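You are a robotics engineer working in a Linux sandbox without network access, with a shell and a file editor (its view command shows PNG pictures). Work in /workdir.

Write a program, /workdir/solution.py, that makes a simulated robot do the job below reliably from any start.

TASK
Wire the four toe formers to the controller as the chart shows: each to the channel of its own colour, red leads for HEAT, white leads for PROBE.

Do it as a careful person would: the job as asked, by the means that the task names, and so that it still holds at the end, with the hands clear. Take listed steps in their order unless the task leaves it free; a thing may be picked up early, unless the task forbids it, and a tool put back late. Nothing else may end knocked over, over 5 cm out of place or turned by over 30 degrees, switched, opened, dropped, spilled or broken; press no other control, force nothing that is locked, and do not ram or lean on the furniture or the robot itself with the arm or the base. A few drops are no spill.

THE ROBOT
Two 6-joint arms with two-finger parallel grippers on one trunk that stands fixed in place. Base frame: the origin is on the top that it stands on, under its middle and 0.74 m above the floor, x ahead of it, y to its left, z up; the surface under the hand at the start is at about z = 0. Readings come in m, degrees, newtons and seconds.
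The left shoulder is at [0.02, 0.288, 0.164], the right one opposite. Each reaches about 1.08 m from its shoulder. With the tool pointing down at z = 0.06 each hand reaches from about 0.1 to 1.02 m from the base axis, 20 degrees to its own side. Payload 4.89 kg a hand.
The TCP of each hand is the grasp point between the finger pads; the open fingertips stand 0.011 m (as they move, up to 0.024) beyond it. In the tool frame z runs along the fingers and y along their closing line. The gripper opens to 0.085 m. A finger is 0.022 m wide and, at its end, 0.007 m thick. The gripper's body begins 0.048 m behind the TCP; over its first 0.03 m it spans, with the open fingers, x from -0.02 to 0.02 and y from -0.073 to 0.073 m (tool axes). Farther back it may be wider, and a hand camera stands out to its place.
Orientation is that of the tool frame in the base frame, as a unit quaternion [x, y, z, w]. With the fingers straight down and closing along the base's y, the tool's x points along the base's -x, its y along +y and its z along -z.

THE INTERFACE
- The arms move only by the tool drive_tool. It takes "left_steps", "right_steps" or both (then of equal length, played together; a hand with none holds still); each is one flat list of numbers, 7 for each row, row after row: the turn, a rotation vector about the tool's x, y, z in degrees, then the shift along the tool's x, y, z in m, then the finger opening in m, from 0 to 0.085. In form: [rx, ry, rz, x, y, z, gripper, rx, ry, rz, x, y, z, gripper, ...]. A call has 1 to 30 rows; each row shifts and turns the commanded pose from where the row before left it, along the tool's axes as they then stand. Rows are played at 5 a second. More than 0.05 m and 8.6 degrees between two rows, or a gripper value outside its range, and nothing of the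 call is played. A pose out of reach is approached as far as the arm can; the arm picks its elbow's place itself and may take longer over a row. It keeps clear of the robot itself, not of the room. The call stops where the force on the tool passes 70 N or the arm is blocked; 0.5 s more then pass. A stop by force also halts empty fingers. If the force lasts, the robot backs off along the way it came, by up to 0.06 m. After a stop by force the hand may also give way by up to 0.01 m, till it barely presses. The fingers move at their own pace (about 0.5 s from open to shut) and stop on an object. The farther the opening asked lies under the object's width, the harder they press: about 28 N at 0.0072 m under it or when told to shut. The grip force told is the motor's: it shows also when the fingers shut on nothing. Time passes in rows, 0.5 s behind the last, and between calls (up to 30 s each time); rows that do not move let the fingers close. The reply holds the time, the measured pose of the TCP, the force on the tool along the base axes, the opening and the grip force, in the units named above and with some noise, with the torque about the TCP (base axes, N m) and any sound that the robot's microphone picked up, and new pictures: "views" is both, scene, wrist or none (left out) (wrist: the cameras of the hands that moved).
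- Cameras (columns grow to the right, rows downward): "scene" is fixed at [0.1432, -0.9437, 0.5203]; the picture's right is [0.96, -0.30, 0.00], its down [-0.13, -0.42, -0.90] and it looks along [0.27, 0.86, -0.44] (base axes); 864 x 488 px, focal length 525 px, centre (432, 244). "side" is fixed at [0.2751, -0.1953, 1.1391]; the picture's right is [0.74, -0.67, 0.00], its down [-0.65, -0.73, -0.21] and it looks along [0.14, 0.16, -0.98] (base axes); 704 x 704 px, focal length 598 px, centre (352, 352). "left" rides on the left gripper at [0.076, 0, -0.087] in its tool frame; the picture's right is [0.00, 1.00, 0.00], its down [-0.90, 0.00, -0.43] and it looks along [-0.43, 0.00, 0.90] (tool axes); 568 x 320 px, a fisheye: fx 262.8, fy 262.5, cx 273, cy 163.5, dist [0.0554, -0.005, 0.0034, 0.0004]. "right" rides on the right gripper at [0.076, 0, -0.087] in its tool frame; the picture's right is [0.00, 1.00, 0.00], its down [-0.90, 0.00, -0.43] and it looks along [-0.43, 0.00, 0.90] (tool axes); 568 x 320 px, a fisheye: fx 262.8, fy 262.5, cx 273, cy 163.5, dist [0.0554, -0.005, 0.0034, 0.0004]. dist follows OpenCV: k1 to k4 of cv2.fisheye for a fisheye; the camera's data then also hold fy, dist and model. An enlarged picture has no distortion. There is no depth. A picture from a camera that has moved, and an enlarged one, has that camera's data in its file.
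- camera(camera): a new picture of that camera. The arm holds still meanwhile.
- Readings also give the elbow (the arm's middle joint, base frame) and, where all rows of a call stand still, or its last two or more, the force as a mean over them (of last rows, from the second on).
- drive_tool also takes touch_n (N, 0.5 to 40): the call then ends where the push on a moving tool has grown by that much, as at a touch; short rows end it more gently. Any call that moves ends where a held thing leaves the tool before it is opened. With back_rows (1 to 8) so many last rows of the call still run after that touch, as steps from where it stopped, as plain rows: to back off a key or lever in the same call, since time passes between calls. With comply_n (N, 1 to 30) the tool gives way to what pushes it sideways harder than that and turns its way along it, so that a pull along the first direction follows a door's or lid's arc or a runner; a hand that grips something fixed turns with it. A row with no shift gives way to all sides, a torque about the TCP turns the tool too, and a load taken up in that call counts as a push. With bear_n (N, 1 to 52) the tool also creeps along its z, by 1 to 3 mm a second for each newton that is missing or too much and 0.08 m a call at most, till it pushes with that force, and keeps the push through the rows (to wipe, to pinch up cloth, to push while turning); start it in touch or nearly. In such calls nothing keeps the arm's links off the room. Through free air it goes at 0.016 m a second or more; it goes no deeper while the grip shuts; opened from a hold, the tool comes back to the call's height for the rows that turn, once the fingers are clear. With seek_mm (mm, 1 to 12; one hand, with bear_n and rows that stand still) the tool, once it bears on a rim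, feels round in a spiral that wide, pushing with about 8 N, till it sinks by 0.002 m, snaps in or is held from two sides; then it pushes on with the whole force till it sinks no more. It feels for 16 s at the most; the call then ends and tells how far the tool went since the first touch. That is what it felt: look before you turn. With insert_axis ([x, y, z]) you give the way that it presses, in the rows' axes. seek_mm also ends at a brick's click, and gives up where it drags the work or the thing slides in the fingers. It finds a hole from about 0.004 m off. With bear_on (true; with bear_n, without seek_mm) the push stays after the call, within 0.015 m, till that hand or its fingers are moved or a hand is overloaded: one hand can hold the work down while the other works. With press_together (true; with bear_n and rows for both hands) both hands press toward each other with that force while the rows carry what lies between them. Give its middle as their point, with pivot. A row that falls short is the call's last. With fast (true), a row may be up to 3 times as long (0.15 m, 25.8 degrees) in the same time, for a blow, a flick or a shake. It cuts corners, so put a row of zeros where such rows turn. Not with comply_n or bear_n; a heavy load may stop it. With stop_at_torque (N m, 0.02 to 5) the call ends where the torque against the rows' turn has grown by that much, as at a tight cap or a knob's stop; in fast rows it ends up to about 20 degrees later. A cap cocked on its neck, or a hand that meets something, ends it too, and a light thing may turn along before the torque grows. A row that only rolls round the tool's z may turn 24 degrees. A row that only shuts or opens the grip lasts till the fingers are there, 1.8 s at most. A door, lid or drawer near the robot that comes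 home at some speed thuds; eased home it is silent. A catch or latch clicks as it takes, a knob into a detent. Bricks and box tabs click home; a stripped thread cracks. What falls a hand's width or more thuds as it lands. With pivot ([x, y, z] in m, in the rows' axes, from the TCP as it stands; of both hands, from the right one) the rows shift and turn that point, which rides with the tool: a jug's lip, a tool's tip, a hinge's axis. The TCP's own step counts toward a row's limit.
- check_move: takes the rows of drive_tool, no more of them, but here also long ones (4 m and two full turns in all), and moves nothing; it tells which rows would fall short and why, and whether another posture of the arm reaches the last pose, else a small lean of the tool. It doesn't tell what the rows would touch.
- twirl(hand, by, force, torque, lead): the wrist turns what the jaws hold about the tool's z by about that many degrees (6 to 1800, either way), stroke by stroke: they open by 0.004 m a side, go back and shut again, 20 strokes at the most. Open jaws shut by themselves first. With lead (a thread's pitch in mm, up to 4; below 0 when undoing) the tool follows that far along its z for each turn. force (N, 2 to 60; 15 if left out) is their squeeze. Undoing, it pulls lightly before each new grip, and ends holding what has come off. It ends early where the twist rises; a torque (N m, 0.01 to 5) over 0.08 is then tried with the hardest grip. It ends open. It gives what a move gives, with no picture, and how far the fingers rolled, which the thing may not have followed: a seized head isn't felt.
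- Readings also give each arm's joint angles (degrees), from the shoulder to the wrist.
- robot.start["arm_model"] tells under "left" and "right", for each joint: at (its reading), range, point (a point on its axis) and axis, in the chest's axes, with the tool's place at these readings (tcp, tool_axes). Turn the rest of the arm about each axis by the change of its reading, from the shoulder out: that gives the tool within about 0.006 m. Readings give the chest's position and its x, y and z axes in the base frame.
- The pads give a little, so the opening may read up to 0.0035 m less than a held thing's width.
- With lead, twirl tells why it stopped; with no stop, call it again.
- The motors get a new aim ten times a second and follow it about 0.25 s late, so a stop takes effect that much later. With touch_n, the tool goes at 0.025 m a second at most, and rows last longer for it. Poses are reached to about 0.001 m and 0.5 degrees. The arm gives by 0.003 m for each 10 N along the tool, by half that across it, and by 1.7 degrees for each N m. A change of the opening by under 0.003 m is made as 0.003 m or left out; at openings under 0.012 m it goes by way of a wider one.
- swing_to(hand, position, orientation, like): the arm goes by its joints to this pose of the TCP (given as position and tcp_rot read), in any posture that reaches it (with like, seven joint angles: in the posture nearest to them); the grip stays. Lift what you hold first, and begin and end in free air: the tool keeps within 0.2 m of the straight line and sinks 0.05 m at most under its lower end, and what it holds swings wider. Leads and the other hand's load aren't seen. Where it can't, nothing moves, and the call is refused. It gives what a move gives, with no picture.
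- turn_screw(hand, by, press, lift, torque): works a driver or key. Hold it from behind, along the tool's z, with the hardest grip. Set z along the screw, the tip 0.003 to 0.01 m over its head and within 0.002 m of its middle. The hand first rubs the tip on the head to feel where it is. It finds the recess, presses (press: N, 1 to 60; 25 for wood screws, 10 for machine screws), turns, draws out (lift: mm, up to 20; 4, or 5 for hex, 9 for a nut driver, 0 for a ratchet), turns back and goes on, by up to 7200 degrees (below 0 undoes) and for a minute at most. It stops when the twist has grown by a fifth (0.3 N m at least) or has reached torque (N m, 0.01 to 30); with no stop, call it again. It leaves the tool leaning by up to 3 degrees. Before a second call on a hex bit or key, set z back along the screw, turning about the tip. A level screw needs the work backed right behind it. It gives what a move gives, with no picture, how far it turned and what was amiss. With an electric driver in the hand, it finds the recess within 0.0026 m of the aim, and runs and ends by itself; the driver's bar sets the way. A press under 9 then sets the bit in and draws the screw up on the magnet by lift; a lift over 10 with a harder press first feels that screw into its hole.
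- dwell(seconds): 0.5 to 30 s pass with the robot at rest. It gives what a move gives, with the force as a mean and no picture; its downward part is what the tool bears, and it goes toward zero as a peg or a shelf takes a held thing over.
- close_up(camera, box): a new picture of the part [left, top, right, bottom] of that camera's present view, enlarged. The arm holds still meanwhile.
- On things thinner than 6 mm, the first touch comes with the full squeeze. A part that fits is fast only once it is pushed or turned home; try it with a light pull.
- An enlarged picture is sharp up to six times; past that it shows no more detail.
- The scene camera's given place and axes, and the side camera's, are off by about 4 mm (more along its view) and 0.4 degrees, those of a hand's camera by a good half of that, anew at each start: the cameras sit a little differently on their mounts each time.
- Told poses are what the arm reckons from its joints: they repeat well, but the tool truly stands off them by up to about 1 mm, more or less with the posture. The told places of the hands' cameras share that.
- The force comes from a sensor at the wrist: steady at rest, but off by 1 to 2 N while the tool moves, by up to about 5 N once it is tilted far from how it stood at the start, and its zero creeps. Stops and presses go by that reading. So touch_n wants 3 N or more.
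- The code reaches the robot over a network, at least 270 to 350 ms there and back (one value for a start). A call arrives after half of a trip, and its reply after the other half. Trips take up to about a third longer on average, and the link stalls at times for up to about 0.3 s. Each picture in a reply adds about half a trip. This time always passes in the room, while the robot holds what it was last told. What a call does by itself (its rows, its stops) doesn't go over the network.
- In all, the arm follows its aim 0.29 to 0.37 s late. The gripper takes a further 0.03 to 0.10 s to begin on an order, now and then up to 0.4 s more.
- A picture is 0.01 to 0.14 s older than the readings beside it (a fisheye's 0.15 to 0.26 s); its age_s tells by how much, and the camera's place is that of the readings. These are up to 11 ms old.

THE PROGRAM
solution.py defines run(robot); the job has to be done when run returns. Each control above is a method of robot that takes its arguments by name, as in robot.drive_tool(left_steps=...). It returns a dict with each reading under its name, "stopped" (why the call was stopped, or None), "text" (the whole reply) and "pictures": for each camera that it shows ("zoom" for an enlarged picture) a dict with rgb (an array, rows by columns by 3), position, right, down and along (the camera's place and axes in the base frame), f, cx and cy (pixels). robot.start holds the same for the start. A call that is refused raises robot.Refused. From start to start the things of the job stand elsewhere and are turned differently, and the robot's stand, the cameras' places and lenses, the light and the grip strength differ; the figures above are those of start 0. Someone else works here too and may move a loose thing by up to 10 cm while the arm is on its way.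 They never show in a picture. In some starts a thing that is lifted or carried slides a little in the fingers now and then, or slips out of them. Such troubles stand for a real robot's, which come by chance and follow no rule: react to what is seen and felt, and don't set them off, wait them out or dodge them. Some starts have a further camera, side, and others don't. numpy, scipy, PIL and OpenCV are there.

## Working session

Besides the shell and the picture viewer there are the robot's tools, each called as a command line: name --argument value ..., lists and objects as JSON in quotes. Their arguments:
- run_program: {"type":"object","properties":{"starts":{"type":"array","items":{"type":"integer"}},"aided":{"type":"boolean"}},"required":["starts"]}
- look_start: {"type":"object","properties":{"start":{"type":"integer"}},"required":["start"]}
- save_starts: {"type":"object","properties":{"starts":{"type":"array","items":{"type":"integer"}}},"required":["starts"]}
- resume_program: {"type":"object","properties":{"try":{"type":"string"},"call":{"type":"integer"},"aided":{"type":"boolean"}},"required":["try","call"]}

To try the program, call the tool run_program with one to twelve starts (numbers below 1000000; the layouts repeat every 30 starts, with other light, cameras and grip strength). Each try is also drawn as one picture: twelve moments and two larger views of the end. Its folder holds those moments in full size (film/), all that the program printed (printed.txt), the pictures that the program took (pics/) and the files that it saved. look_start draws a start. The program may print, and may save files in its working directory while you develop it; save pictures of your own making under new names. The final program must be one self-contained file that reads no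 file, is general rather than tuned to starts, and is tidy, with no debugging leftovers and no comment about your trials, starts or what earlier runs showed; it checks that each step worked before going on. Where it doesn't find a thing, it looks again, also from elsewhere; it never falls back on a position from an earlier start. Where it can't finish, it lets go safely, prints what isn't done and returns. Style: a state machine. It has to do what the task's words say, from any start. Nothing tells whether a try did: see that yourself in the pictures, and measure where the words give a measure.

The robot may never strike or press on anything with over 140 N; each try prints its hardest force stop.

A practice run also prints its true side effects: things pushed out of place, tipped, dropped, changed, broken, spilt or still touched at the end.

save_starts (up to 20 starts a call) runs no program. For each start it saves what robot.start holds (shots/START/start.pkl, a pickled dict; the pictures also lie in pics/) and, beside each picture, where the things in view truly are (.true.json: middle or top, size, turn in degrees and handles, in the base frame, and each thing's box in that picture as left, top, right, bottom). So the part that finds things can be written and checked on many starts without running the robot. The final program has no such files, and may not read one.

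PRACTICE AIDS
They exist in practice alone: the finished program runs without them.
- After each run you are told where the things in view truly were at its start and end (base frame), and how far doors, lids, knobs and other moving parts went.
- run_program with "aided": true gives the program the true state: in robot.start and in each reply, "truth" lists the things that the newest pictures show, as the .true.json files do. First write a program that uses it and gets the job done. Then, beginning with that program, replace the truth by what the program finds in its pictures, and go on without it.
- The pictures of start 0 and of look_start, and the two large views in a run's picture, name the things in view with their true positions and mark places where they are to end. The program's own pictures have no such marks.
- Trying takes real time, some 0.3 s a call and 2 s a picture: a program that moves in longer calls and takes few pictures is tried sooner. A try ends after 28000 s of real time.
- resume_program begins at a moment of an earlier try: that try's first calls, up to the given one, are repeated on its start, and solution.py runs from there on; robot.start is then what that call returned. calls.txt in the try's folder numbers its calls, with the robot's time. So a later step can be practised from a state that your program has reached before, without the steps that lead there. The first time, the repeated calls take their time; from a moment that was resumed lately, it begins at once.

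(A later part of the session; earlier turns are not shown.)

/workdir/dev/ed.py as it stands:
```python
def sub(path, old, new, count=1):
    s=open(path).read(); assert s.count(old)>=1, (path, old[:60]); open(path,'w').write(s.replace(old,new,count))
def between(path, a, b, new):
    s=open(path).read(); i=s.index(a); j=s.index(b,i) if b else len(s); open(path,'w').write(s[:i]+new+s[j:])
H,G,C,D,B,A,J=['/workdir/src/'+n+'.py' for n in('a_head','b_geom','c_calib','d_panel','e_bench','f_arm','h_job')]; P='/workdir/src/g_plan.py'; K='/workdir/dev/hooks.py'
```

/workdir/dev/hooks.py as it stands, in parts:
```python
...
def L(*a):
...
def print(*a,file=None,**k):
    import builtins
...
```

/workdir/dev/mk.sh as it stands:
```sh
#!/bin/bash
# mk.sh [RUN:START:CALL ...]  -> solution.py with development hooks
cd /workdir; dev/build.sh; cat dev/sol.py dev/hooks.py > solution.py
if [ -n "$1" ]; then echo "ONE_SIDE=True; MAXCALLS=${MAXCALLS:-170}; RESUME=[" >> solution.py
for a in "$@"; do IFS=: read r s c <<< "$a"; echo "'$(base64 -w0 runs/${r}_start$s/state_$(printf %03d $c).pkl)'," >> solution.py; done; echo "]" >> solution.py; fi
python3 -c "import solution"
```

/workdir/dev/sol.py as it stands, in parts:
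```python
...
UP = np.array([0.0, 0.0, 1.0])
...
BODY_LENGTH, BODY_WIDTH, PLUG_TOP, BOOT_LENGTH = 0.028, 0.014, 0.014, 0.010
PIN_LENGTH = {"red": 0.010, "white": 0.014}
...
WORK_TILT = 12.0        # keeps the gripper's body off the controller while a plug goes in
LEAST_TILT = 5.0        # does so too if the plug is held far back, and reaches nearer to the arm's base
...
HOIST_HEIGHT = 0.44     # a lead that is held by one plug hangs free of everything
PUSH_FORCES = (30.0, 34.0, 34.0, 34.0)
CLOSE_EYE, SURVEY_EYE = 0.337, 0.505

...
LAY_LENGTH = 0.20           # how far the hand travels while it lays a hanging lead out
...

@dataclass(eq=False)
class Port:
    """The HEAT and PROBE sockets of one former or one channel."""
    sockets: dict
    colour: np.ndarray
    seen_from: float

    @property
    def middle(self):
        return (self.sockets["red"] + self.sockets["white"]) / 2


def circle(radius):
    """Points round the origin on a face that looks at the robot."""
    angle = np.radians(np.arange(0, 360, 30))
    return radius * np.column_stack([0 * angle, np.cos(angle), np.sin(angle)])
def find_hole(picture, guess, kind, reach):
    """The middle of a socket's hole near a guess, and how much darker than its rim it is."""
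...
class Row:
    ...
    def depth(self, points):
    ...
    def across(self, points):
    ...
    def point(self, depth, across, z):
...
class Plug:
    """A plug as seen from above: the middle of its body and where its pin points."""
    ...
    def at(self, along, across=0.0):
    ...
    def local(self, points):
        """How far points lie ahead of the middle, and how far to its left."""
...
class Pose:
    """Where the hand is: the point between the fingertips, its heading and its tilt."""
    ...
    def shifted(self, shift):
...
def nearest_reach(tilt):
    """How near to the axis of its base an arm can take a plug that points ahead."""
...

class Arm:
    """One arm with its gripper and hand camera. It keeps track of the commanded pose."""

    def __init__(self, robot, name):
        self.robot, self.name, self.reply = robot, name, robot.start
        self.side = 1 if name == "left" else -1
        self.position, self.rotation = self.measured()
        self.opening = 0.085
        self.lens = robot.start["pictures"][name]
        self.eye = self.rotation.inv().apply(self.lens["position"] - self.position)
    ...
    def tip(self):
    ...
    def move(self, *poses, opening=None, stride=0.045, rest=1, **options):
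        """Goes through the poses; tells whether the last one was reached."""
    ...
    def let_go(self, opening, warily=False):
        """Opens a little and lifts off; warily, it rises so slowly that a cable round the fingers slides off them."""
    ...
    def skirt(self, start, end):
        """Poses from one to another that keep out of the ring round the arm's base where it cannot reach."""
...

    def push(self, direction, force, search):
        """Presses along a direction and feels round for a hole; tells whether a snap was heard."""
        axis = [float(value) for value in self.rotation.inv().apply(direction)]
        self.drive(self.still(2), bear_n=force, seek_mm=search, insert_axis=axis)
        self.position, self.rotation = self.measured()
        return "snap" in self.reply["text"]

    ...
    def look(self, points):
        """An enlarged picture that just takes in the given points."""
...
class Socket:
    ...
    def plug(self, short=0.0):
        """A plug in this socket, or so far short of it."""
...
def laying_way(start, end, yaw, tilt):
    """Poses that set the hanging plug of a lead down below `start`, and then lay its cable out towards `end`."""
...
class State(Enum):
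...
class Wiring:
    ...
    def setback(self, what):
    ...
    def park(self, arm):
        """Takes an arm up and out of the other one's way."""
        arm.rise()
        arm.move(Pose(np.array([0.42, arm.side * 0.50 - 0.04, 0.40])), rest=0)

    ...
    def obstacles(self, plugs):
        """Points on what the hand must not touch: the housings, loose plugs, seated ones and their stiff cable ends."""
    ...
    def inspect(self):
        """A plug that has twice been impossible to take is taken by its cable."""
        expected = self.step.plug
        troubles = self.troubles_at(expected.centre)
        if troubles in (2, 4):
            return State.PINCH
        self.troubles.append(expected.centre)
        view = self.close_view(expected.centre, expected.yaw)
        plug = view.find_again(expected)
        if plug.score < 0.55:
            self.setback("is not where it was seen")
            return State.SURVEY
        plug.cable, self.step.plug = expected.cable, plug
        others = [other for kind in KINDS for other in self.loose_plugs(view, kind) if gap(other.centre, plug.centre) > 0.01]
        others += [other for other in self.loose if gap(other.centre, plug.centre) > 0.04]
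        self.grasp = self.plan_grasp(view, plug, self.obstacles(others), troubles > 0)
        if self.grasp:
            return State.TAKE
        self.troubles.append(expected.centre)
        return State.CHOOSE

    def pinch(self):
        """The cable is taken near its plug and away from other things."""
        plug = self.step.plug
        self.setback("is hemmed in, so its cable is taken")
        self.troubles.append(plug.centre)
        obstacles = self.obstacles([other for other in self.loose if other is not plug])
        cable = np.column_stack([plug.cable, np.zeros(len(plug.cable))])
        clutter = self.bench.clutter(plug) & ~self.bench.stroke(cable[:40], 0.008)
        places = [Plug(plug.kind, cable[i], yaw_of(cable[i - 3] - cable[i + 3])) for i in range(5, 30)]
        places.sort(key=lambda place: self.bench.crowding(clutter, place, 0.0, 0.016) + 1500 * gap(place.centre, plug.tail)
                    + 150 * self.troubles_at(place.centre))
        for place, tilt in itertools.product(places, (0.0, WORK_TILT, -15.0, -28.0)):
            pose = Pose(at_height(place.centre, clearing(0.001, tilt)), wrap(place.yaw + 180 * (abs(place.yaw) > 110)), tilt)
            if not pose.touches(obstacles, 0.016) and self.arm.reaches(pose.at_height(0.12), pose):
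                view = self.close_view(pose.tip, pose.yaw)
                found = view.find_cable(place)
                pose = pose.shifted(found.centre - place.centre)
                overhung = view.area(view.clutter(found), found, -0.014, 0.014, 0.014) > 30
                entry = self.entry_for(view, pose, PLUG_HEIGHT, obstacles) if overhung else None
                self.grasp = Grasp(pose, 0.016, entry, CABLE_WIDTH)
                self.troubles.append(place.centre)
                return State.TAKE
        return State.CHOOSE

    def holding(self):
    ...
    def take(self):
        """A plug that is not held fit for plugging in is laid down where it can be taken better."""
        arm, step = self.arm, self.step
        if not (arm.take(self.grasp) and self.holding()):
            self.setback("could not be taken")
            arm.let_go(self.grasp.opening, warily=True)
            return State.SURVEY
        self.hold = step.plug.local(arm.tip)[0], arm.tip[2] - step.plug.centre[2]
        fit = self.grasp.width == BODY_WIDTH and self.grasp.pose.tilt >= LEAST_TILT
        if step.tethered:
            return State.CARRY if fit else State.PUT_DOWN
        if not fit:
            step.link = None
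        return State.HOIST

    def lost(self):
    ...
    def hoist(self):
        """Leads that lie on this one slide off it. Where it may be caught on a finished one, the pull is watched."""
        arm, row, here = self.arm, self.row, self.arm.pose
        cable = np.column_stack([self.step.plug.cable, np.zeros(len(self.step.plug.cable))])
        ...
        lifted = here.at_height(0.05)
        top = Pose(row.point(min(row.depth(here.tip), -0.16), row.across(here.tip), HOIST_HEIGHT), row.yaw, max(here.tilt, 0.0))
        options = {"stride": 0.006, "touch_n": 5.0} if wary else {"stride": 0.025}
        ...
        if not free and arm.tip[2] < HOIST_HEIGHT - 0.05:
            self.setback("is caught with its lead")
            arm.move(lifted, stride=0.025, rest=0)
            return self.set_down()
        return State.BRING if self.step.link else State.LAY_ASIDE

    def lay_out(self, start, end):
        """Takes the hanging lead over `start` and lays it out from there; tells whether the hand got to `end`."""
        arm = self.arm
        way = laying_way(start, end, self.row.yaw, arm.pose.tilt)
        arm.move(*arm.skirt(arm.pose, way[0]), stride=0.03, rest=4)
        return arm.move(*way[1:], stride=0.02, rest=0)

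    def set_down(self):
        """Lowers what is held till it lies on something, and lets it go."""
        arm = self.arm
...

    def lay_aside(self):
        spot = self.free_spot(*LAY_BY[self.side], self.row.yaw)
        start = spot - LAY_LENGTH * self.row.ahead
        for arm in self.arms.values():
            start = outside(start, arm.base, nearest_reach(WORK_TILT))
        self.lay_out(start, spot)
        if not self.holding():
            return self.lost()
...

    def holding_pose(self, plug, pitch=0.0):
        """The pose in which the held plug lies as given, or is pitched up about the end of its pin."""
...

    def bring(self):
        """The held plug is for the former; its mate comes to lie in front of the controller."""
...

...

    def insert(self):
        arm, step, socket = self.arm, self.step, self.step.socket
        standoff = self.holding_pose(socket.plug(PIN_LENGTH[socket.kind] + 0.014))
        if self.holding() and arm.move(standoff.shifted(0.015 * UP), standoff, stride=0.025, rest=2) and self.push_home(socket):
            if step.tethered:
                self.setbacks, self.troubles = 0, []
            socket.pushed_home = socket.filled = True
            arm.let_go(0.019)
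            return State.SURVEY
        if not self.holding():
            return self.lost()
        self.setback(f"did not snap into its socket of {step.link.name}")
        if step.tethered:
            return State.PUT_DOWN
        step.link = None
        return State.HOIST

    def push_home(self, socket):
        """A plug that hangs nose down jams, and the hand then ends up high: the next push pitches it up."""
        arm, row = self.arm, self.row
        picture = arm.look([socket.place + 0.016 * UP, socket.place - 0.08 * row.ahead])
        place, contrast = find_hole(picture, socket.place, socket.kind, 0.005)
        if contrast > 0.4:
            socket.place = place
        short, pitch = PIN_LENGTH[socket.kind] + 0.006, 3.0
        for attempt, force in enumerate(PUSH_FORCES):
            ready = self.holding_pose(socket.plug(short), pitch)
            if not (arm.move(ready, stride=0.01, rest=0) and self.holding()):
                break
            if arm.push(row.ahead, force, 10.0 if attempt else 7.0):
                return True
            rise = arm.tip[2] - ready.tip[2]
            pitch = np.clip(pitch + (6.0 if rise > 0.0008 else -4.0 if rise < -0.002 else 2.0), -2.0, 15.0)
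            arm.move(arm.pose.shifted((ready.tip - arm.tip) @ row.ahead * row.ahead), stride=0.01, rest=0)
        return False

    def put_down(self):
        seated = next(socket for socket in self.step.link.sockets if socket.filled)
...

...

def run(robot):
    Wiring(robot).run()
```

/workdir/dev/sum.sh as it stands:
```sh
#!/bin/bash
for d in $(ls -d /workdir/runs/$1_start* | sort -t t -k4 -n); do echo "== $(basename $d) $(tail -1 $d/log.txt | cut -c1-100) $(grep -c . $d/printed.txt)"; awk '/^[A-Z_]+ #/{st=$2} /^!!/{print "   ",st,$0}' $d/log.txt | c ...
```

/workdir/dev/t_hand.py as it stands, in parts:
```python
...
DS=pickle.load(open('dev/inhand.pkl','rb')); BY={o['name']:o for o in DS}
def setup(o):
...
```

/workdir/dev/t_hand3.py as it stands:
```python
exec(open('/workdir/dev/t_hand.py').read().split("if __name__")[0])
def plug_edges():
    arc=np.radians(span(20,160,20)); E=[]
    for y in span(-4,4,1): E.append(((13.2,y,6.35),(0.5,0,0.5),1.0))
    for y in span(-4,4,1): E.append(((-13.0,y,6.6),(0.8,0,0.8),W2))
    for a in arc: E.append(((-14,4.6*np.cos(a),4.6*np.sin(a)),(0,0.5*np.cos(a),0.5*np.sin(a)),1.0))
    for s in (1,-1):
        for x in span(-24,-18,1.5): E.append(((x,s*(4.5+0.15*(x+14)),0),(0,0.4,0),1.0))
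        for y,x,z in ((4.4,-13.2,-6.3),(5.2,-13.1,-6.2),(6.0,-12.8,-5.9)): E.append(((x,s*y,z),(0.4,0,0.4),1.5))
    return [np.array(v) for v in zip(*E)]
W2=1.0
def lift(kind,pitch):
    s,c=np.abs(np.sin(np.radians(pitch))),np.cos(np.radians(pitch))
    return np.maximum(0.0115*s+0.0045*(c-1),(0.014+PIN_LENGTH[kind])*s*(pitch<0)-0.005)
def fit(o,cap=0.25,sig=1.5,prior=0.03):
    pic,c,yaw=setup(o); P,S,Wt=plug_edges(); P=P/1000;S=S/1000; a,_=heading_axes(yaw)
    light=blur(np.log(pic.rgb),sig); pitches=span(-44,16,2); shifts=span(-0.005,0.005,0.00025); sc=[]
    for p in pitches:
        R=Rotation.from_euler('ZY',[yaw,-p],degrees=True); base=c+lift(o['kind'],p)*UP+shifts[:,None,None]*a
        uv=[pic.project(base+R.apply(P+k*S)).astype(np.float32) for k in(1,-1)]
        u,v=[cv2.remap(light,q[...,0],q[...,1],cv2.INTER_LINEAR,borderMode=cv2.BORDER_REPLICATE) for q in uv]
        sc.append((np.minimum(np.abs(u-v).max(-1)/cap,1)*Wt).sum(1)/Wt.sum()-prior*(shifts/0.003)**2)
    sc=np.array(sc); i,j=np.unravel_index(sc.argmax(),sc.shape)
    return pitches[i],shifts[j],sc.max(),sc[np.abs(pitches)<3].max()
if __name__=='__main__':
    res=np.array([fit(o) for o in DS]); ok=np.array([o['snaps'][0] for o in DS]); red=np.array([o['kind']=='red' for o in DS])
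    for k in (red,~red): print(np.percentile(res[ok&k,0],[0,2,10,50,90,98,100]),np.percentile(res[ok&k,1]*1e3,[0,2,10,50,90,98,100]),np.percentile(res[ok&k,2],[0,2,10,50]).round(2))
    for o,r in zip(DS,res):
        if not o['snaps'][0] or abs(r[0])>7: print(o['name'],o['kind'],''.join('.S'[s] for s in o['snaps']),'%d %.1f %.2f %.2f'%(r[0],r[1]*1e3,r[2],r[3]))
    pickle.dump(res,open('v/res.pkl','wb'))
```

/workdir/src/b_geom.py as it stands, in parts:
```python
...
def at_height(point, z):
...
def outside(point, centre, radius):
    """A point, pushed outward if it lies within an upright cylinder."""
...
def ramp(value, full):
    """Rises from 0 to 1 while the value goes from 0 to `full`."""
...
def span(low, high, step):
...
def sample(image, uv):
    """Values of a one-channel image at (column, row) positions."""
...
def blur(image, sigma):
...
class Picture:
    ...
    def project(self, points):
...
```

```bash
cd /workdir; cp -r src src_v4a; python3 - <<'E'
import sys; sys.path.insert(0,'dev')
from ed import *
sub(H,'PUSH_FORCES = (30.0, 34.0, 34.0, 34.0)\n','PUSHES = ((30.0, 2.0), (34.0, 7.0), (34.0, -2.0), (34.0, 3.0))      # force, and how far the plug is pitched up\n')
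sub(H,'CLOSE_EYE, SURVEY_EYE','CROSS_REACH = 0.20      # how far a raised hand can go past the middle before it meets the parked arm\nCLOSE_EYE, SURVEY_EYE')
s=open(C).read()
s+='''

def plug_edges():
    """Points on a held plug as its hand camera sees it (the plug's frame), and a step to the stronger side of each.

    Returned with them: which edges are outlines of its colour rather than shading, and which vanish when it dips steeply.
    """
    arc = np.radians(span(30, 150, 40))
    edges = [((13.2, y, 6.35), (-0.4, 0, -0.4), True, False) for y in span(-4, 4, 1)]                   # nose
    edges += [((-13.0, y, 6.6), (-0.8, 0, -0.8), False, True) for y in span(-4, 4, 1)]                  # back
    edges += [((-14.0, 4.6 * c, 4.6 * s), (0, 0.5 * c, 0.5 * s), False, False) for c, s in zip(np.cos(arc), np.sin(arc))]
    for side in (1, -1):
        edges += [((x, side * (6.5 + 0.15 * x), 0), (0, -0.35 * side, 0), True, True) for x in span(-24, -20, 1)]   # boot
        edges += [((-13.1, side * y, -6.2), (0.4, 0, 0.4), True, False) for y in span(4.6, 5.8, 0.4)]   # lower corners
    points, steps, outline, shy = map(np.array, zip(*edges))
    return points / 1000, steps / 1000, outline, shy


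def find_held(picture, plug):
    """The middle and the pitch of a held plug, given where it would be had it lain flat.

    The twist of its cable can make a plug lie with its tail in the air, and it is then gripped like that.
    """
    points, steps, outline, shy = plug_edges()
    light = blur(np.log(picture.rgb), 1.5)
    shifts = span(-0.005, 0.005, 0.00025)
    fits = []
    for pitch in span(-32, 14, 2):
        slope = np.sin(np.radians(pitch))
        lift = max(0.011 * abs(slope), -(BODY_LENGTH / 2 + PIN_LENGTH[plug.kind]) * slope - 0.005)
        centres = plug.at(shifts) + lift * UP
        inner, outer = (picture.project(centres[:, None] + plug.turn(pitch).apply(points + step)) for step in (steps, -steps))
        change = np.stack([sample(channel, inner) - sample(channel, outer) for channel in np.moveaxis(light, -1, 0)], -1)
        colour = change[..., 0] - change[..., 1] if plug.kind == "red" else change.max(-1)
        evidence = np.tanh(np.where(outline, colour / 0.45, change.mean(-1) / 0.3))
        evidence += shy * ramp(-18 - pitch, 8) * (0.25 - evidence)
        fit = evidence.mean(1) - 0.033 * (shifts / 0.003) ** 2
        fits.append((fit.max(), centres[np.argmax(fit)], pitch))
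    return max(fits, key=lambda fit: fit[0])[1:]
'''
open(C,'w').write(s)
sub(B,'''    @property
    def tail(self):''','''    def turn(self, pitch):
        """The rotation from its own frame, were its pin pitched up so far."""
        return Rotation.from_euler("ZY", [self.yaw, -pitch], degrees=True)

    @property
    def tail(self):''')
sub(A,'''class Arm:
''','''@dataclass
class Hold:
    """Where the fingertips are in the frame of the plug that they hold, and how the hand is tilted against it."""
    offset: np.ndarray
    tilt: float

    def pose(self, plug, pitch=0.0):
        """The pose in which the held plug lies as given, or is pitched up about the end of its pin."""
        nose = BODY_LENGTH / 2 + PIN_LENGTH[plug.kind]
        pitch = max(pitch, LEAST_TILT - self.tilt)
        return Pose(plug.at(nose) + plug.turn(pitch).apply(self.offset - [nose, 0, 0]), plug.yaw, self.tilt + pitch)


class Arm:
''')
sub(A,'''    def push(self, direction''','''    def overhead(self, point):
        """The place at hoisting height that is nearest to a point and clear of the robot itself."""
        place = np.array([point[0], self.side * max(self.side * point[1], -CROSS_REACH), HOIST_HEIGHT])
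        return outside(outside(place, np.zeros(3), 0.22), self.base, nearest_reach(WORK_TILT))

    def push(self, direction''')
sub(J,'np.array([0.42, arm.side * 0.50 - 0.04, 0.40])','np.array([0.55, arm.side * 0.58 - 0.08, 0.55])')
sub(J,'''        self.hold = step.plug.local(arm.tip)[0], arm.tip[2] - step.plug.centre[2]
''','''        self.troubles.pop()
        self.hold = Hold(step.plug.turn(0.0).inv().apply(arm.tip - step.plug.centre) * [1, 0, 1], self.grasp.pose.tilt)
''')
sub(J,"top = Pose(row.point(min(row.depth(here.tip), -0.16), row.across(here.tip), HOIST_HEIGHT), row.yaw, max(here.tilt, 0.0))",
"top = Pose(arm.overhead(row.point(min(row.depth(here.tip), -0.16), row.across(here.tip), 0.0)), row.yaw, max(here.tilt, 0.0))")
between(J,'    def lay_out(','    def set_down(','''    def lay_out(self, start, end):
        """Takes the hanging lead over `start` and lays it out from there to `end`."""
        arm = self.arm
        way = laying_way(arm.overhead(start), end, self.row.yaw, min(arm.pose.tilt, WORK_TILT))
        arm.move(*arm.skirt(arm.pose, way[0]), stride=0.03, rest=4)
        if not arm.move(*way[1:], stride=0.02, rest=0):
            arm.move(way[-1], stride=0.02, rest=0)

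''')
sub(J,'''        start = spot - LAY_LENGTH * self.row.ahead
        for arm in self.arms.values():
            start = outside(start, arm.base, nearest_reach(WORK_TILT))
        self.lay_out(start, spot)
''','''        self.lay_out(spot - LAY_LENGTH * self.row.ahead, spot)
''')
between(J,'    def holding_pose(','    def bring(','')
between(J,'    def insert(','    def put_down(','''    def insert(self):
        arm, step, socket = self.arm, self.step, self.step.socket
        for force, pitch in PUSHES:
            if not (self.holding() and self.aim(socket, pitch)):
                break
            if arm.push(self.row.ahead, force, 7.0):
                if step.tethered:
                    self.setbacks, self.troubles = 0, []
                socket.pushed_home = socket.filled = True
                arm.let_go(0.019)
                return State.SURVEY
            arm.move(arm.pose.shifted(-0.025 * self.row.ahead), stride=0.01, rest=0)
        if not self.holding():
            return self.lost()
        self.setback(f"did not snap into its socket of {step.link.name}")
        if step.tethered:
            return State.PUT_DOWN
        step.link = None
        return State.HOIST

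    def aim(self, socket, pitch):
        """Looks at the socket and at how the plug sits in the fingers, and sets the pin just before the hole."""
        arm, pin = self.arm, PIN_LENGTH[socket.kind]
        waiting = socket.plug(pin + 0.014)
        standoff = self.hold.pose(waiting)
        if not arm.move(standoff.at_height(max(arm.tip[2] - 0.02, standoff.tip[2])), standoff, stride=0.025, rest=2):
            return False
        picture = arm.look([socket.place + 0.016 * UP, socket.place - 0.08 * self.row.ahead])
        place, contrast = find_hole(picture, socket.place, socket.kind, 0.005)
        if contrast > 0.4:
            socket.place = place
        waiting.centre += arm.tip - standoff.tip
        centre, dip = find_held(picture, waiting)
        hold = Hold(waiting.turn(dip).inv().apply(arm.tip - centre), standoff.tilt - dip)
        return arm.move(hold.pose(socket.plug(pin + 0.006), pitch), stride=0.01, rest=0) and self.holding()

''')
sub(K,"def run(robot):","""_fh=find_held
def find_held(picture,plug):
    c,d=_fh(picture,plug); L('  held dip %d shift %.1f'%(d,plug.local(c)[0]*1e3)); return c,d
def run(robot):""")
E
cat dev/build.sh; dev/mk.sh; python3 dev/unused.py; cat > dev/t_hand8.py <<'E'
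exec(open('/workdir/dev/t_hand.py').read().split("if __name__")[0])
import time; t=time.time(); res=[]
for o in DS:
    pic,c,yaw=setup(o); p=Plug(o['kind'],c,yaw); cc,d=find_held(pic,p); res.append((d,p.local(cc)[0]*1e3))
res=np.array(res); ok=np.array([o['snaps'][0] for o in DS]); red=np.array([o['kind']=='red' for o in DS]); print((time.time()-t)/len(DS))
for k in(red,~red): print(np.percentile(res[ok&k,0],[0,1,10,50,90,99,100]),np.percentile(res[ok&k,1],[0,1,10,50,90,99,100]))
print('; '.join('%s %s %d %.1f'%(o['name'][1:],''.join('.S'[x] for x in o['snaps']),*res[i]) for i,o in enumerate(DS) if not ok[i] or res[i,0]<-7 or res[i,0]>3))
E
python3 dev/t_hand8.py
```

```text
#!/bin/bash
cd /workdir; cat src/[a-y]_*.py > dev/sol.py
once: []
undefined: []
consts once: []
long lines: 3 lines 1392
0.028780193009635892
[-8. -4. -2. -2.  0.  2.  8.] [-3.25  -2.75  -1.75  -0.75   0.5    2.155  3.   ]
[-6. -4. -2.  0.  0.  2. 14.] [-2.25 -2.   -1.25 -0.25  0.75  1.75  2.25]
14:10:z403 ..S 0 1.3; 14:12:z53 S 4 -1.0; 14:12:z446 ... 2 -1.8; 14:13:z241 S -8 -3.2; 14:15:z254 .... -8 -1.0; 14:15:z281 .S -12 0.0; 14:16:z38 .S -2 -2.0; 14:16:z227 .S -6 -0.7; 14:16:z284 .S -4 -5.0; 14:4:z356 .... -4 -1.0; 14:4:z467 .... -2 -0.5; 14:7:z215 .... -2 -3.0; 14:8:z132 S 8 0.3; 14:8:z151 .S 0 0.7; 17:11:z387 .S -8 2.0; 17:11:z510 .S -6 1.0; 17:11:z545 .S -6 -2.0; 17:13:z227 .... 8 2.3; 17:13:z271 .... 12 1.5; 17:14:z652 .S 0 0.3; 17:15:z319 .S -2 -0.5; 17:4:z53 .S -2 0.8; 17:4:z353 S 14 0.0; 17:7:z188 .... -4 -4.0; 19:13:z459 S -8 -1.5; 19:13:z482 S 6 0.0; 19:13:z532 .... -6 0.3; 19:14:z348 .... -18 5.0; 19:14:z378 .... -28 -1.0; 19:14:z408 .... -28 -4.0; 19:14:z452 .... -32 -1.7; 19:14:z496 .... -30 -0.2; 19:4:z154 ..S -8 0.2; 19:4:z308 .S -6 -1.0; 19:4:z347 .S -6 0.0; 19:7:z238 .S -10 0.5;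 19:8:z191 .S -6 -0.5; 19:8:z411 .S -2 -0.8; 19:8:z464 .S -6 1.2
```

```bash
cd /workdir; python3 - <<'E'
import sys; sys.path.insert(0,'dev')
from ed import *
sub(J,'''            self.setback("is caught with its lead")
''','''            self.setback("is caught with its lead")
            self.troubles.append(self.step.plug.centre)
''')
sub(J,'self.obstacles(others), troubles > 0)','self.obstacles(others), troubles == 1)')
E
dev/mk.sh
```

```text
(no output)
```

run_program --starts '[8,13,14,15,5,6,9,10,11,17]'

```text
start 8: the program ran to its end; ended at 931 s after 417 calls; force stops 0; side effects: none; picture: runs/024_start8/film.png
truly, at the start (base frame, m): red heater lead middle [0.318, 0.375, 0.003]; red heater plug middle [0.415, 0.421, 0.007], turned -78.0 degrees; red heater plug middle [0.425, 0.374, 0.007], turned -78.0 degrees; white probe lead middle [0.235, -0.213, 0.003]; white probe plug middle [0.343, -0.217, 0.007], turned -105.0 degrees; white probe plug middle [0.33, -0.263, 0.007], turned -105.0 degrees; red heater lead middle [0.254, 0.18, 0.003]; red heater plug middle [0.359, 0.198, 0.007], turned -93.0 degrees; red heater plug middle [0.356, 0.15, 0.007], turned -93.0 degrees; white probe lead middle [0.25, -0.048, 0.003]; white probe plug middle [0.355, -0.022, 0.007], turned -89.0 degrees; white probe plug middle [0.356, -0.07, 0.007], turned -89.0 degrees; red heater lead middle [0.308, -0.388, 0.003]; red heater plug middle [0.381, -0.311, 0.007], turned -57.0 degrees; red heater plug middle [0.408, -0.351, 0.007], turned -57.0 degrees; white probe lead middle [0.206, 0.25, 0.003]
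truly, at the end (base frame, m): red heater lead middle [0.384, 0.199, 0.016]; red heater plug middle [0.456, 0.33, 0.034], turned -90.0 degrees; red heater plug middle [0.456, 0.066, 0.034], turned -90.0 degrees; white probe lead middle [0.384, -0.158, 0.017]; white probe plug middle [0.458, -0.026, 0.034], turned -90.0 degrees; white probe plug middle [0.458, -0.29, 0.034], turned -91.0 degrees; red heater lead middle [0.356, 0.185, 0.019]; red heater plug middle [0.456, 0.23, 0.034], turned -89.0 degrees; red heater plug middle [0.456, 0.128, 0.034], turned -91.0 degrees; white probe lead middle [0.355, -0.141, 0.019]; white probe plug middle [0.458, -0.088, 0.034], turned -90.0 degrees; white probe plug middle [0.458, -0.19, 0.034], turned -90.0 degrees; red heater lead middle [0.383, -0.127, 0.016]; red heater plug middle [0.456, 0.004, 0.034], turned -91.0 degrees; red heater plug middle [0.456, -0.259, 0.034], turned -91.0 degrees; white probe lead middle [0.385, 0.168, 0.016]

start 13: the program ran to its end; ended at 990 s after 445 calls; force stops 0; side effects: none; picture: runs/024_start13/film.png
truly, at the start (base frame, m): red heater lead middle [0.258, 0.242, 0.003]; red heater plug middle [0.345, 0.303, 0.007], turned -68.0 degrees; red heater plug middle [0.363, 0.259, 0.007], turned -68.0 degrees; white probe lead middle [0.251, -0.294, 0.004]; white probe plug middle [0.358, -0.296, 0.007], turned -103.0 degrees; white probe plug middle [0.349, -0.343, 0.007], turned -108.0 degrees; red heater lead middle [0.278, 0.084, 0.004]; red heater plug middle [0.386, 0.088, 0.007], turned -97.0 degrees; red heater plug middle [0.375, 0.045, 0.007], turned -99.0 degrees; white probe lead middle [0.293, -0.141, 0.003]; white probe plug middle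 [0.398, -0.115, 0.007], turned -89.0 degrees; white probe plug middle [0.399, -0.163, 0.007], turned -89.0 degrees; red heater lead middle [0.374, -0.48, 0.003]; red heater plug middle [0.474, -0.443, 0.007], turned -83.0 degrees; red heater plug middle [0.48, -0.491, 0.007], turned -83.0 degrees; white probe lead middle [0.254, 0.119, 0.004]
truly, at the end (base frame, m): red heater lead middle [0.384, 0.1, 0.016]; red heater plug middle [0.456, 0.23, 0.034], turned -90.0 degrees; red heater plug middle [0.456, -0.034, 0.034], turned -91.0 degrees; white probe lead middle [0.384, -0.258, 0.018]; white probe plug middle [0.458, -0.126, 0.034], turned -90.0 degrees; white probe plug middle [0.458, -0.39, 0.034], turned -90.0 degrees; red heater lead middle [0.356, 0.088, 0.021]; red heater plug middle [0.456, 0.13, 0.034], turned -76.0 degrees; red heater plug middle [0.456, 0.028, 0.034], turned -91.0 degrees; white probe lead middle [0.356, -0.241, 0.015]; white probe plug middle [0.458, -0.188, 0.034], turned -89.0 degrees; white probe plug middle [0.458, -0.29, 0.034], turned -89.0 degrees; red heater lead middle [0.383, -0.227, 0.016]; red heater plug middle [0.456, -0.096, 0.034], turned -91.0 degrees; red heater plug middle [0.456, -0.359, 0.034], turned -92.0 degrees; white probe lead middle [0.386, 0.07, 0.022]

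start 14: the program ran to its end; ended at 1455 s after 705 calls; force stops 0; side effects: none; picture: runs/024_start14/film.png
truly, at the start (base frame, m): red heater lead middle [0.221, 0.135, 0.004]; red heater plug middle [0.323, 0.165, 0.008], turned -87.0 degrees; red heater plug middle [0.326, 0.115, 0.008], turned -87.0 degrees; white probe lead middle [0.29, -0.381, 0.003]; white probe plug middle [0.371, -0.309, 0.007], turned -61.0 degrees; white probe plug middle [0.394, -0.351, 0.007], turned -61.0 degrees; red heater lead middle [0.303, 0.127, 0.003]; red heater plug middle [0.406, 0.106, 0.007], turned -114.0 degrees; red heater plug middle [0.389, 0.061, 0.007], turned -115.0 degrees; white probe lead middle [0.295, -0.151, 0.003]; white probe plug middle [0.401, -0.127, 0.007], turned -90.0 degrees; white probe plug middle [0.401, -0.175, 0.007], turned -90.0 degrees; red heater lead middle [0.369, -0.456, 0.003]; red heater plug middle [0.474, -0.436, 0.007], turned -92.0 degrees; red heater plug middle [0.471, -0.484, 0.007], turned -92.0 degrees; white probe lead middle [0.302, 0.223, 0.003]
truly, at the end (base frame, m): red heater lead middle [0.396, 0.091, 0.029]; red heater plug middle [0.453, -0.034, 0.033], turned 89.0 degrees; red heater plug middle [0.455, 0.229, 0.034], turned 94.0 degrees; white probe lead middle [0.356, -0.242, 0.015]; white probe plug middle [0.458, -0.188, 0.034], turned -89.0 degrees; white probe plug middle [0.458, -0.29, 0.034], turned -90.0 degrees; red heater lead middle [0.42, -0.069, 0.023]; red heater plug middle [0.379, -0.033, 0.007], turned -140.0 degrees; red heater plug middle [0.372, 0.01, 0.017], turned -131.0 degrees; white probe lead middle [0.384, -0.258, 0.017]; white probe plug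 middle [0.458, -0.126, 0.034], turned -90.0 degrees; white probe plug middle [0.458, -0.39, 0.034], turned -90.0 degrees; red heater lead middle [0.383, -0.228, 0.016]; red heater plug middle [0.456, -0.096, 0.034], turned -90.0 degrees; red heater plug middle [0.456, -0.36, 0.034], turned -91.0 degrees; white probe lead middle [0.365, 0.059, 0.032]

start 15: the program ran to its end; ended at 1094 s after 489 calls; force stops 0; side effects: none; picture: runs/024_start15/film.png
truly, at the start (base frame, m): red heater lead middle [0.434, 0.371, 0.003]; red heater plug middle [0.54, 0.358, 0.007], turned -110.0 degrees; red heater plug middle [0.523, 0.313, 0.007], turned -110.0 degrees; white probe lead middle [0.207, -0.3, 0.003]; white probe plug middle [0.314, -0.29, 0.007], turned -98.0 degrees; white probe plug middle [0.308, -0.338, 0.007], turned -98.0 degrees; red heater lead middle [0.222, 0.056, 0.003]; red heater plug middle [0.325, 0.082, 0.007], turned -89.0 degrees; red heater plug middle [0.326, 0.034, 0.007], turned -89.0 degrees; white probe lead middle [0.236, -0.102, 0.004]; white probe plug middle [0.351, -0.098, 0.007], turned -97.0 degrees; white probe plug middle [0.33, -0.13, 0.007], turned -90.0 degrees; red heater lead middle [0.298, -0.409, 0.003]; red heater plug middle [0.397, -0.448, 0.007], turned -125.0 degrees; red heater plug middle [0.37, -0.488, 0.007], turned -125.0 degrees; white probe lead middle [0.312, 0.079, 0.004]
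truly, at the end (base frame, m): red heater lead middle [0.356, 0.079, 0.014]; red heater plug middle [0.456, 0.13, 0.034], turned -91.0 degrees; red heater plug middle [0.456, 0.028, 0.034], turned -91.0 degrees; white probe lead middle [0.356, -0.243, 0.015]; white probe plug middle [0.458, -0.188, 0.034], turned -89.0 degrees; white probe plug middle [0.458, -0.29, 0.034], turned -89.0 degrees; red heater lead middle [0.384, 0.099, 0.016]; red heater plug middle [0.456, 0.23, 0.034], turned -90.0 degrees; red heater plug middle [0.456, -0.033, 0.034], turned -91.0 degrees; white probe lead middle [0.385, -0.258, 0.017]; white probe plug middle [0.458, -0.126, 0.034], turned -90.0 degrees; white probe plug middle [0.458, -0.39, 0.034], turned -90.0 degrees; red heater lead middle [0.384, -0.227, 0.016]; red heater plug middle [0.456, -0.096, 0.034], turned -91.0 degrees; red heater plug middle [0.456, -0.359, 0.034], turned -91.0 degrees; white probe lead middle [0.361, 0.051, 0.028]

start 5: the program ran to its end; ended at 916 s after 399 calls; force stops 0; side effects: none; picture: runs/024_start5/film.png
truly, at the start (base frame, m): red heater lead middle [0.307, 0.307, 0.003]; red heater plug middle [0.394, 0.37, 0.007], turned -71.0 degrees; red heater plug middle [0.412, 0.324, 0.007], turned -65.0 degrees; white probe lead middle [0.255, -0.262, 0.003]; white probe plug middle [0.363, -0.247, 0.007], turned -95.0 degrees; white probe plug middle [0.358, -0.295, 0.007], turned -95.0 degrees; red heater lead middle [0.295, 0.149, 0.003]; red heater plug middle [0.4, 0.134, 0.007], turned -112.0 degrees; red heater plug middle [0.383, 0.089, 0.007], turned -112.0 degrees; white probe lead middle [0.312, -0.147, 0.003]; white probe plug middle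 [0.381, -0.064, 0.007], turned -55.0 degrees; white probe plug middle [0.41, -0.102, 0.007], turned -53.0 degrees; red heater lead middle [0.381, -0.486, 0.003]; red heater plug middle [0.458, -0.413, 0.007], turned -60.0 degrees; red heater plug middle [0.482, -0.455, 0.007], turned -60.0 degrees; white probe lead middle [0.291, 0.286, 0.006]
truly, at the end (base frame, m): red heater lead middle [0.355, 0.13, 0.018]; red heater plug middle [0.456, 0.18, 0.034], turned -91.0 degrees; red heater plug middle [0.456, 0.078, 0.034], turned -90.0 degrees; white probe lead middle [0.356, -0.192, 0.016]; white probe plug middle [0.458, -0.138, 0.034], turned -90.0 degrees; white probe plug middle [0.458, -0.24, 0.034], turned -90.0 degrees; red heater lead middle [0.384, 0.149, 0.016]; red heater plug middle [0.456, 0.28, 0.034], turned -90.0 degrees; red heater plug middle [0.456, 0.016, 0.034], turned -90.0 degrees; white probe lead middle [0.385, -0.208, 0.016]; white probe plug middle [0.458, -0.076, 0.034], turned -90.0 degrees; white probe plug middle [0.458, -0.34, 0.034], turned -90.0 degrees; red heater lead middle [0.383, -0.178, 0.018]; red heater plug middle [0.456, -0.046, 0.034], turned -90.0 degrees; red heater plug middle [0.456, -0.31, 0.034], turned -91.0 degrees; white probe lead middle [0.385, 0.118, 0.016]

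start 6: the program ran to its end; ended at 1150 s after 503 calls; force stops 0; side effects: none; picture: runs/024_start6/film.png
truly, at the start (base frame, m): red heater lead middle [0.311, 0.308, 0.003]; red heater plug middle [0.416, 0.293, 0.007], turned -111.0 degrees; red heater plug middle [0.399, 0.248, 0.007], turned -111.0 degrees; white probe lead middle [0.218, -0.281, 0.003]; white probe plug middle [0.323, -0.308, 0.007], turned -118.0 degrees; white probe plug middle [0.3, -0.351, 0.007], turned -118.0 degrees; red heater lead middle [0.225, 0.009, 0.003]; red heater plug middle [0.312, 0.07, 0.007], turned -68.0 degrees; red heater plug middle [0.33, 0.025, 0.007], turned -68.0 degrees; white probe lead middle [0.286, -0.13, 0.003]; white probe plug middle [0.39, -0.101, 0.007], turned -87.0 degrees; white probe plug middle [0.392, -0.149, 0.007], turned -88.0 degrees; red heater lead middle [0.362, -0.423, 0.003]; red heater plug middle [0.465, -0.45, 0.007], turned -118.0 degrees; red heater plug middle [0.443, -0.492, 0.007], turned -118.0 degrees; white probe lead middle [0.309, 0.141, 0.003]
truly, at the end (base frame, m): red heater lead middle [0.383, 0.1, 0.016]; red heater plug middle [0.456, 0.23, 0.034], turned -91.0 degrees; red heater plug middle [0.456, -0.033, 0.034], turned -92.0 degrees; white probe lead middle [0.384, -0.258, 0.017]; white probe plug middle [0.458, -0.126, 0.034], turned -90.0 degrees; white probe plug middle [0.458, -0.39, 0.034], turned -91.0 degrees; red heater lead middle [0.357, 0.091, 0.031]; red heater plug middle [0.456, 0.13, 0.034], turned -144.0 degrees; red heater plug middle [0.456, 0.028, 0.035], turned -163.0 degrees; white probe lead middle [0.356, -0.238, 0.019]; white probe plug middle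 [0.458, -0.188, 0.034], turned -90.0 degrees; white probe plug middle [0.458, -0.29, 0.034], turned -90.0 degrees; red heater lead middle [0.383, -0.227, 0.016]; red heater plug middle [0.456, -0.096, 0.034], turned -90.0 degrees; red heater plug middle [0.456, -0.359, 0.034], turned -93.0 degrees; white probe lead middle [0.356, 0.051, 0.016]

start 9: the program ran to its end; ended at 1191 s after 516 calls; force stops 0; side effects: none; picture: runs/024_start9/film.png
truly, at the start (base frame, m): red heater lead middle [0.239, 0.256, 0.003]; red heater plug middle [0.35, 0.275, 0.007], turned -84.0 degrees; red heater plug middle [0.333, 0.235, 0.007], turned -87.0 degrees; white probe lead middle [0.285, -0.313, 0.003]; white probe plug middle [0.391, -0.291, 0.007], turned -92.0 degrees; white probe plug middle [0.39, -0.339, 0.007], turned -92.0 degrees; red heater lead middle [0.269, 0.068, 0.003]; red heater plug middle [0.373, 0.082, 0.007], turned -93.0 degrees; red heater plug middle [0.372, 0.042, 0.007], turned -94.0 degrees; white probe lead middle [0.317, -0.138, 0.003]; white probe plug middle [0.421, -0.108, 0.007], turned -87.0 degrees; white probe plug middle [0.423, -0.156, 0.007], turned -87.0 degrees; red heater lead middle [0.382, -0.521, 0.003]; red heater plug middle [0.464, -0.454, 0.007], turned -64.0 degrees; red heater plug middle [0.485, -0.497, 0.007], turned -64.0 degrees; white probe lead middle [0.291, 0.173, 0.003]
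truly, at the end (base frame, m): red heater lead middle [0.355, 0.081, 0.016]; red heater plug middle [0.456, 0.13, 0.034], turned -91.0 degrees; red heater plug middle [0.456, 0.028, 0.034], turned -91.0 degrees; white probe lead middle [0.356, -0.246, 0.017]; white probe plug middle [0.458, -0.188, 0.034], turned -89.0 degrees; white probe plug middle [0.458, -0.29, 0.034], turned 95.0 degrees; red heater lead middle [0.389, 0.095, 0.019]; red heater plug middle [0.456, 0.23, 0.034], turned 100.0 degrees; red heater plug middle [0.456, -0.034, 0.034], turned -90.0 degrees; white probe lead middle [0.385, -0.258, 0.017]; white probe plug middle [0.458, -0.126, 0.034], turned -90.0 degrees; white probe plug middle [0.458, -0.39, 0.034], turned -90.0 degrees; red heater lead middle [0.384, -0.227, 0.016]; red heater plug middle [0.456, -0.096, 0.034], turned -91.0 degrees; red heater plug middle [0.456, -0.36, 0.034], turned -91.0 degrees; white probe lead middle [0.383, 0.07, 0.018]

start 10: the program ran to its end; ended at 1022 s after 464 calls; force stops 0; side effects: none; picture: runs/024_start10/film.png
truly, at the start (base frame, m): red heater lead middle [0.359, 0.348, 0.003]; red heater plug middle [0.465, 0.356, 0.007], turned -99.0 degrees; red heater plug middle [0.458, 0.309, 0.007], turned -99.0 degrees; white probe lead middle [0.202, -0.301, 0.003]; white probe plug middle [0.309, -0.28, 0.007], turned -92.0 degrees; white probe plug middle [0.307, -0.328, 0.007], turned -92.0 degrees; red heater lead middle [0.245, 0.106, 0.003]; red heater plug middle [0.351, 0.109, 0.007], turned -101.0 degrees; red heater plug middle [0.342, 0.062, 0.007], turned -102.0 degrees; white probe lead middle [0.311, -0.166, 0.004]; white probe plug middle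 [0.404, -0.116, 0.007], turned -76.0 degrees; white probe plug middle [0.422, -0.161, 0.007], turned -81.0 degrees; red heater lead middle [0.238, -0.397, 0.003]; red heater plug middle [0.342, -0.416, 0.007], turned -113.0 degrees; red heater plug middle [0.323, -0.46, 0.007], turned -113.0 degrees; white probe lead middle [0.274, 0.217, 0.003]
truly, at the end (base frame, m): red heater lead middle [0.355, 0.081, 0.017]; red heater plug middle [0.456, 0.13, 0.034], turned -90.0 degrees; red heater plug middle [0.456, 0.028, 0.034], turned -90.0 degrees; white probe lead middle [0.385, -0.258, 0.016]; white probe plug middle [0.458, -0.126, 0.034], turned -90.0 degrees; white probe plug middle [0.458, -0.39, 0.034], turned -90.0 degrees; red heater lead middle [0.383, 0.099, 0.017]; red heater plug middle [0.455, 0.23, 0.035], turned -89.0 degrees; red heater plug middle [0.456, -0.034, 0.034], turned -91.0 degrees; white probe lead middle [0.356, -0.242, 0.015]; white probe plug middle [0.458, -0.188, 0.034], turned -89.0 degrees; white probe plug middle [0.458, -0.29, 0.034], turned -89.0 degrees; red heater lead middle [0.389, -0.225, 0.022]; red heater plug middle [0.456, -0.36, 0.035], turned -91.0 degrees; red heater plug middle [0.456, -0.096, 0.034], turned 112.0 degrees; white probe lead middle [0.385, 0.069, 0.016]

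start 11: the program ran to its end; ended at 1011 s after 437 calls; force stops 0; side effects: none; picture: runs/024_start11/film.png
truly, at the start (base frame, m): red heater lead middle [0.17, 0.281, 0.003]; red heater plug middle [0.276, 0.271, 0.007], turned -109.0 degrees; red heater plug middle [0.261, 0.225, 0.007], turned -109.0 degrees; white probe lead middle [0.241, -0.291, 0.003]; white probe plug middle [0.349, -0.298, 0.007], turned -106.0 degrees; white probe plug middle [0.336, -0.344, 0.007], turned -106.0 degrees; red heater lead middle [0.311, 0.058, 0.003]; red heater plug middle [0.416, 0.079, 0.007], turned -92.0 degrees; red heater plug middle [0.414, 0.031, 0.007], turned -92.0 degrees; white probe lead middle [0.262, -0.145, 0.003]; white probe plug middle [0.367, -0.121, 0.007], turned -90.0 degrees; white probe plug middle [0.367, -0.169, 0.007], turned -90.0 degrees; red heater lead middle [0.313, -0.455, 0.003]; red heater plug middle [0.419, -0.445, 0.007], turned -98.0 degrees; red heater plug middle [0.413, -0.492, 0.007], turned -98.0 degrees; white probe lead middle [0.277, 0.138, 0.003]
truly, at the end (base frame, m): red heater lead middle [0.355, 0.085, 0.018]; red heater plug middle [0.456, 0.13, 0.034], turned -90.0 degrees; red heater plug middle [0.456, 0.028, 0.034], turned -90.0 degrees; white probe lead middle [0.384, -0.258, 0.017]; white probe plug middle [0.458, -0.126, 0.034], turned -90.0 degrees; white probe plug middle [0.458, -0.39, 0.034], turned -90.0 degrees; red heater lead middle [0.386, 0.1, 0.018]; red heater plug middle [0.456, 0.23, 0.034], turned -73.0 degrees; red heater plug middle [0.456, -0.034, 0.034], turned -90.0 degrees; white probe lead middle [0.356, -0.247, 0.019]; white probe plug middle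 [0.458, -0.188, 0.034], turned -89.0 degrees; white probe plug middle [0.458, -0.29, 0.034], turned -90.0 degrees; red heater lead middle [0.384, -0.227, 0.016]; red heater plug middle [0.456, -0.096, 0.034], turned -91.0 degrees; red heater plug middle [0.456, -0.36, 0.034], turned -91.0 degrees; white probe lead middle [0.385, 0.068, 0.016]

start 17: the program ran to its end; ended at 1372 s after 607 calls; force stops 0; side effects: none; picture: runs/024_start17/film.png
truly, at the start (base frame, m): red heater lead middle [0.35, 0.331, 0.003]; red heater plug middle [0.454, 0.356, 0.007], turned -90.0 degrees; red heater plug middle [0.454, 0.308, 0.007], turned -90.0 degrees; white probe lead middle [0.236, -0.326, 0.003]; white probe plug middle [0.341, -0.3, 0.007], turned -89.0 degrees; white probe plug middle [0.342, -0.348, 0.007], turned -89.0 degrees; red heater lead middle [0.308, 0.129, 0.004]; red heater plug middle [0.409, 0.096, 0.007], turned -121.0 degrees; red heater plug middle [0.384, 0.055, 0.007], turned -121.0 degrees; white probe lead middle [0.257, -0.118, 0.003]; white probe plug middle [0.365, -0.111, 0.007], turned -97.0 degrees; white probe plug middle [0.357, -0.158, 0.007], turned -100.0 degrees; red heater lead middle [0.317, -0.426, 0.003]; red heater plug middle [0.415, -0.466, 0.007], turned -125.0 degrees; red heater plug middle [0.388, -0.506, 0.007], turned -125.0 degrees; white probe lead middle [0.272, 0.114, 0.019]
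truly, at the end (base frame, m): red heater lead middle [0.384, 0.098, 0.016]; red heater plug middle [0.456, 0.23, 0.034], turned -90.0 degrees; red heater plug middle [0.455, -0.034, 0.035], turned -89.0 degrees; white probe lead middle [0.356, -0.241, 0.015]; white probe plug middle [0.458, -0.188, 0.034], turned -89.0 degrees; white probe plug middle [0.458, -0.29, 0.034], turned -89.0 degrees; red heater lead middle [0.358, 0.094, 0.029]; red heater plug middle [0.456, 0.13, 0.034], turned -112.0 degrees; red heater plug middle [0.456, 0.028, 0.034], turned 131.0 degrees; white probe lead middle [0.384, -0.258, 0.017]; white probe plug middle [0.458, -0.126, 0.034], turned -90.0 degrees; white probe plug middle [0.458, -0.39, 0.034], turned -90.0 degrees; red heater lead middle [0.384, -0.227, 0.016]; red heater plug middle [0.456, -0.096, 0.034], turned -91.0 degrees; red heater plug middle [0.456, -0.36, 0.034], turned -90.0 degrees; white probe lead middle [0.402, 0.067, 0.02]
```

```bash
cd /workdir; dev/sum.sh 024 9 | sed -e 's/!! A //' -e 's/ plug / /' -e 's/, so its cable is taken//' -e 's/into its socket of//'
```

```text
== 024_start10 END filled 16 t1022 cpu 45 0
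    #57 red is hemmed in.
    #263 white could not be taken.
    #350 white could not be taken.
    #364 white could not be taken.
== 024_start11 END filled 16 t1011 cpu 40 0
    #351 red could not be taken.
== 024_start13 END filled 16 t990 cpu 39 0
    #110 white is hemmed in.
    #154 red did not snap  green HEAT.
== 024_start14 END filled 14 t1455 cpu 76 0
    #133 red is hemmed in.
    #202 red is hemmed in.
    #234 red did not snap  green HEAT.
    #279 red is hemmed in.
    #302 red is hemmed in.
    #367 red is hemmed in.
    #367 red is hemmed in.
    #391 white is hemmed in.
    #418 white could not be taken.
== 024_start15 END filled 16 t1094 cpu 52 0
    #267 white did not snap  blue PROBE.
    #320 white could not be taken.
    #351 white could not be taken.
== 024_start17 END filled 16 t1372 cpu 55 0
    #296 white could not be taken.
    #308 white could not be taken.
    #324 white could not be taken.
    #338 white could not be taken.
    #352 white could not be taken.
    #366 white could not be taken.
    #380 white could not be taken.
    #482 red is hemmed in.
    #502 red could not be taken.
== 024_start5 END filled 16 t916 cpu 36 0
== 024_start6 END filled 16 t1150 cpu 48 0
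    #222 white could not be taken.
    #428 white is hemmed in.
== 024_start8 END filled 16 t931 cpu 36 0
== 024_start9 END filled 16 t1191 cpu 48 0
    #294 white is hemmed in.
    #318 white is hemmed in.
    #391 red is hemmed in.
    #447 red could not be taken.
```

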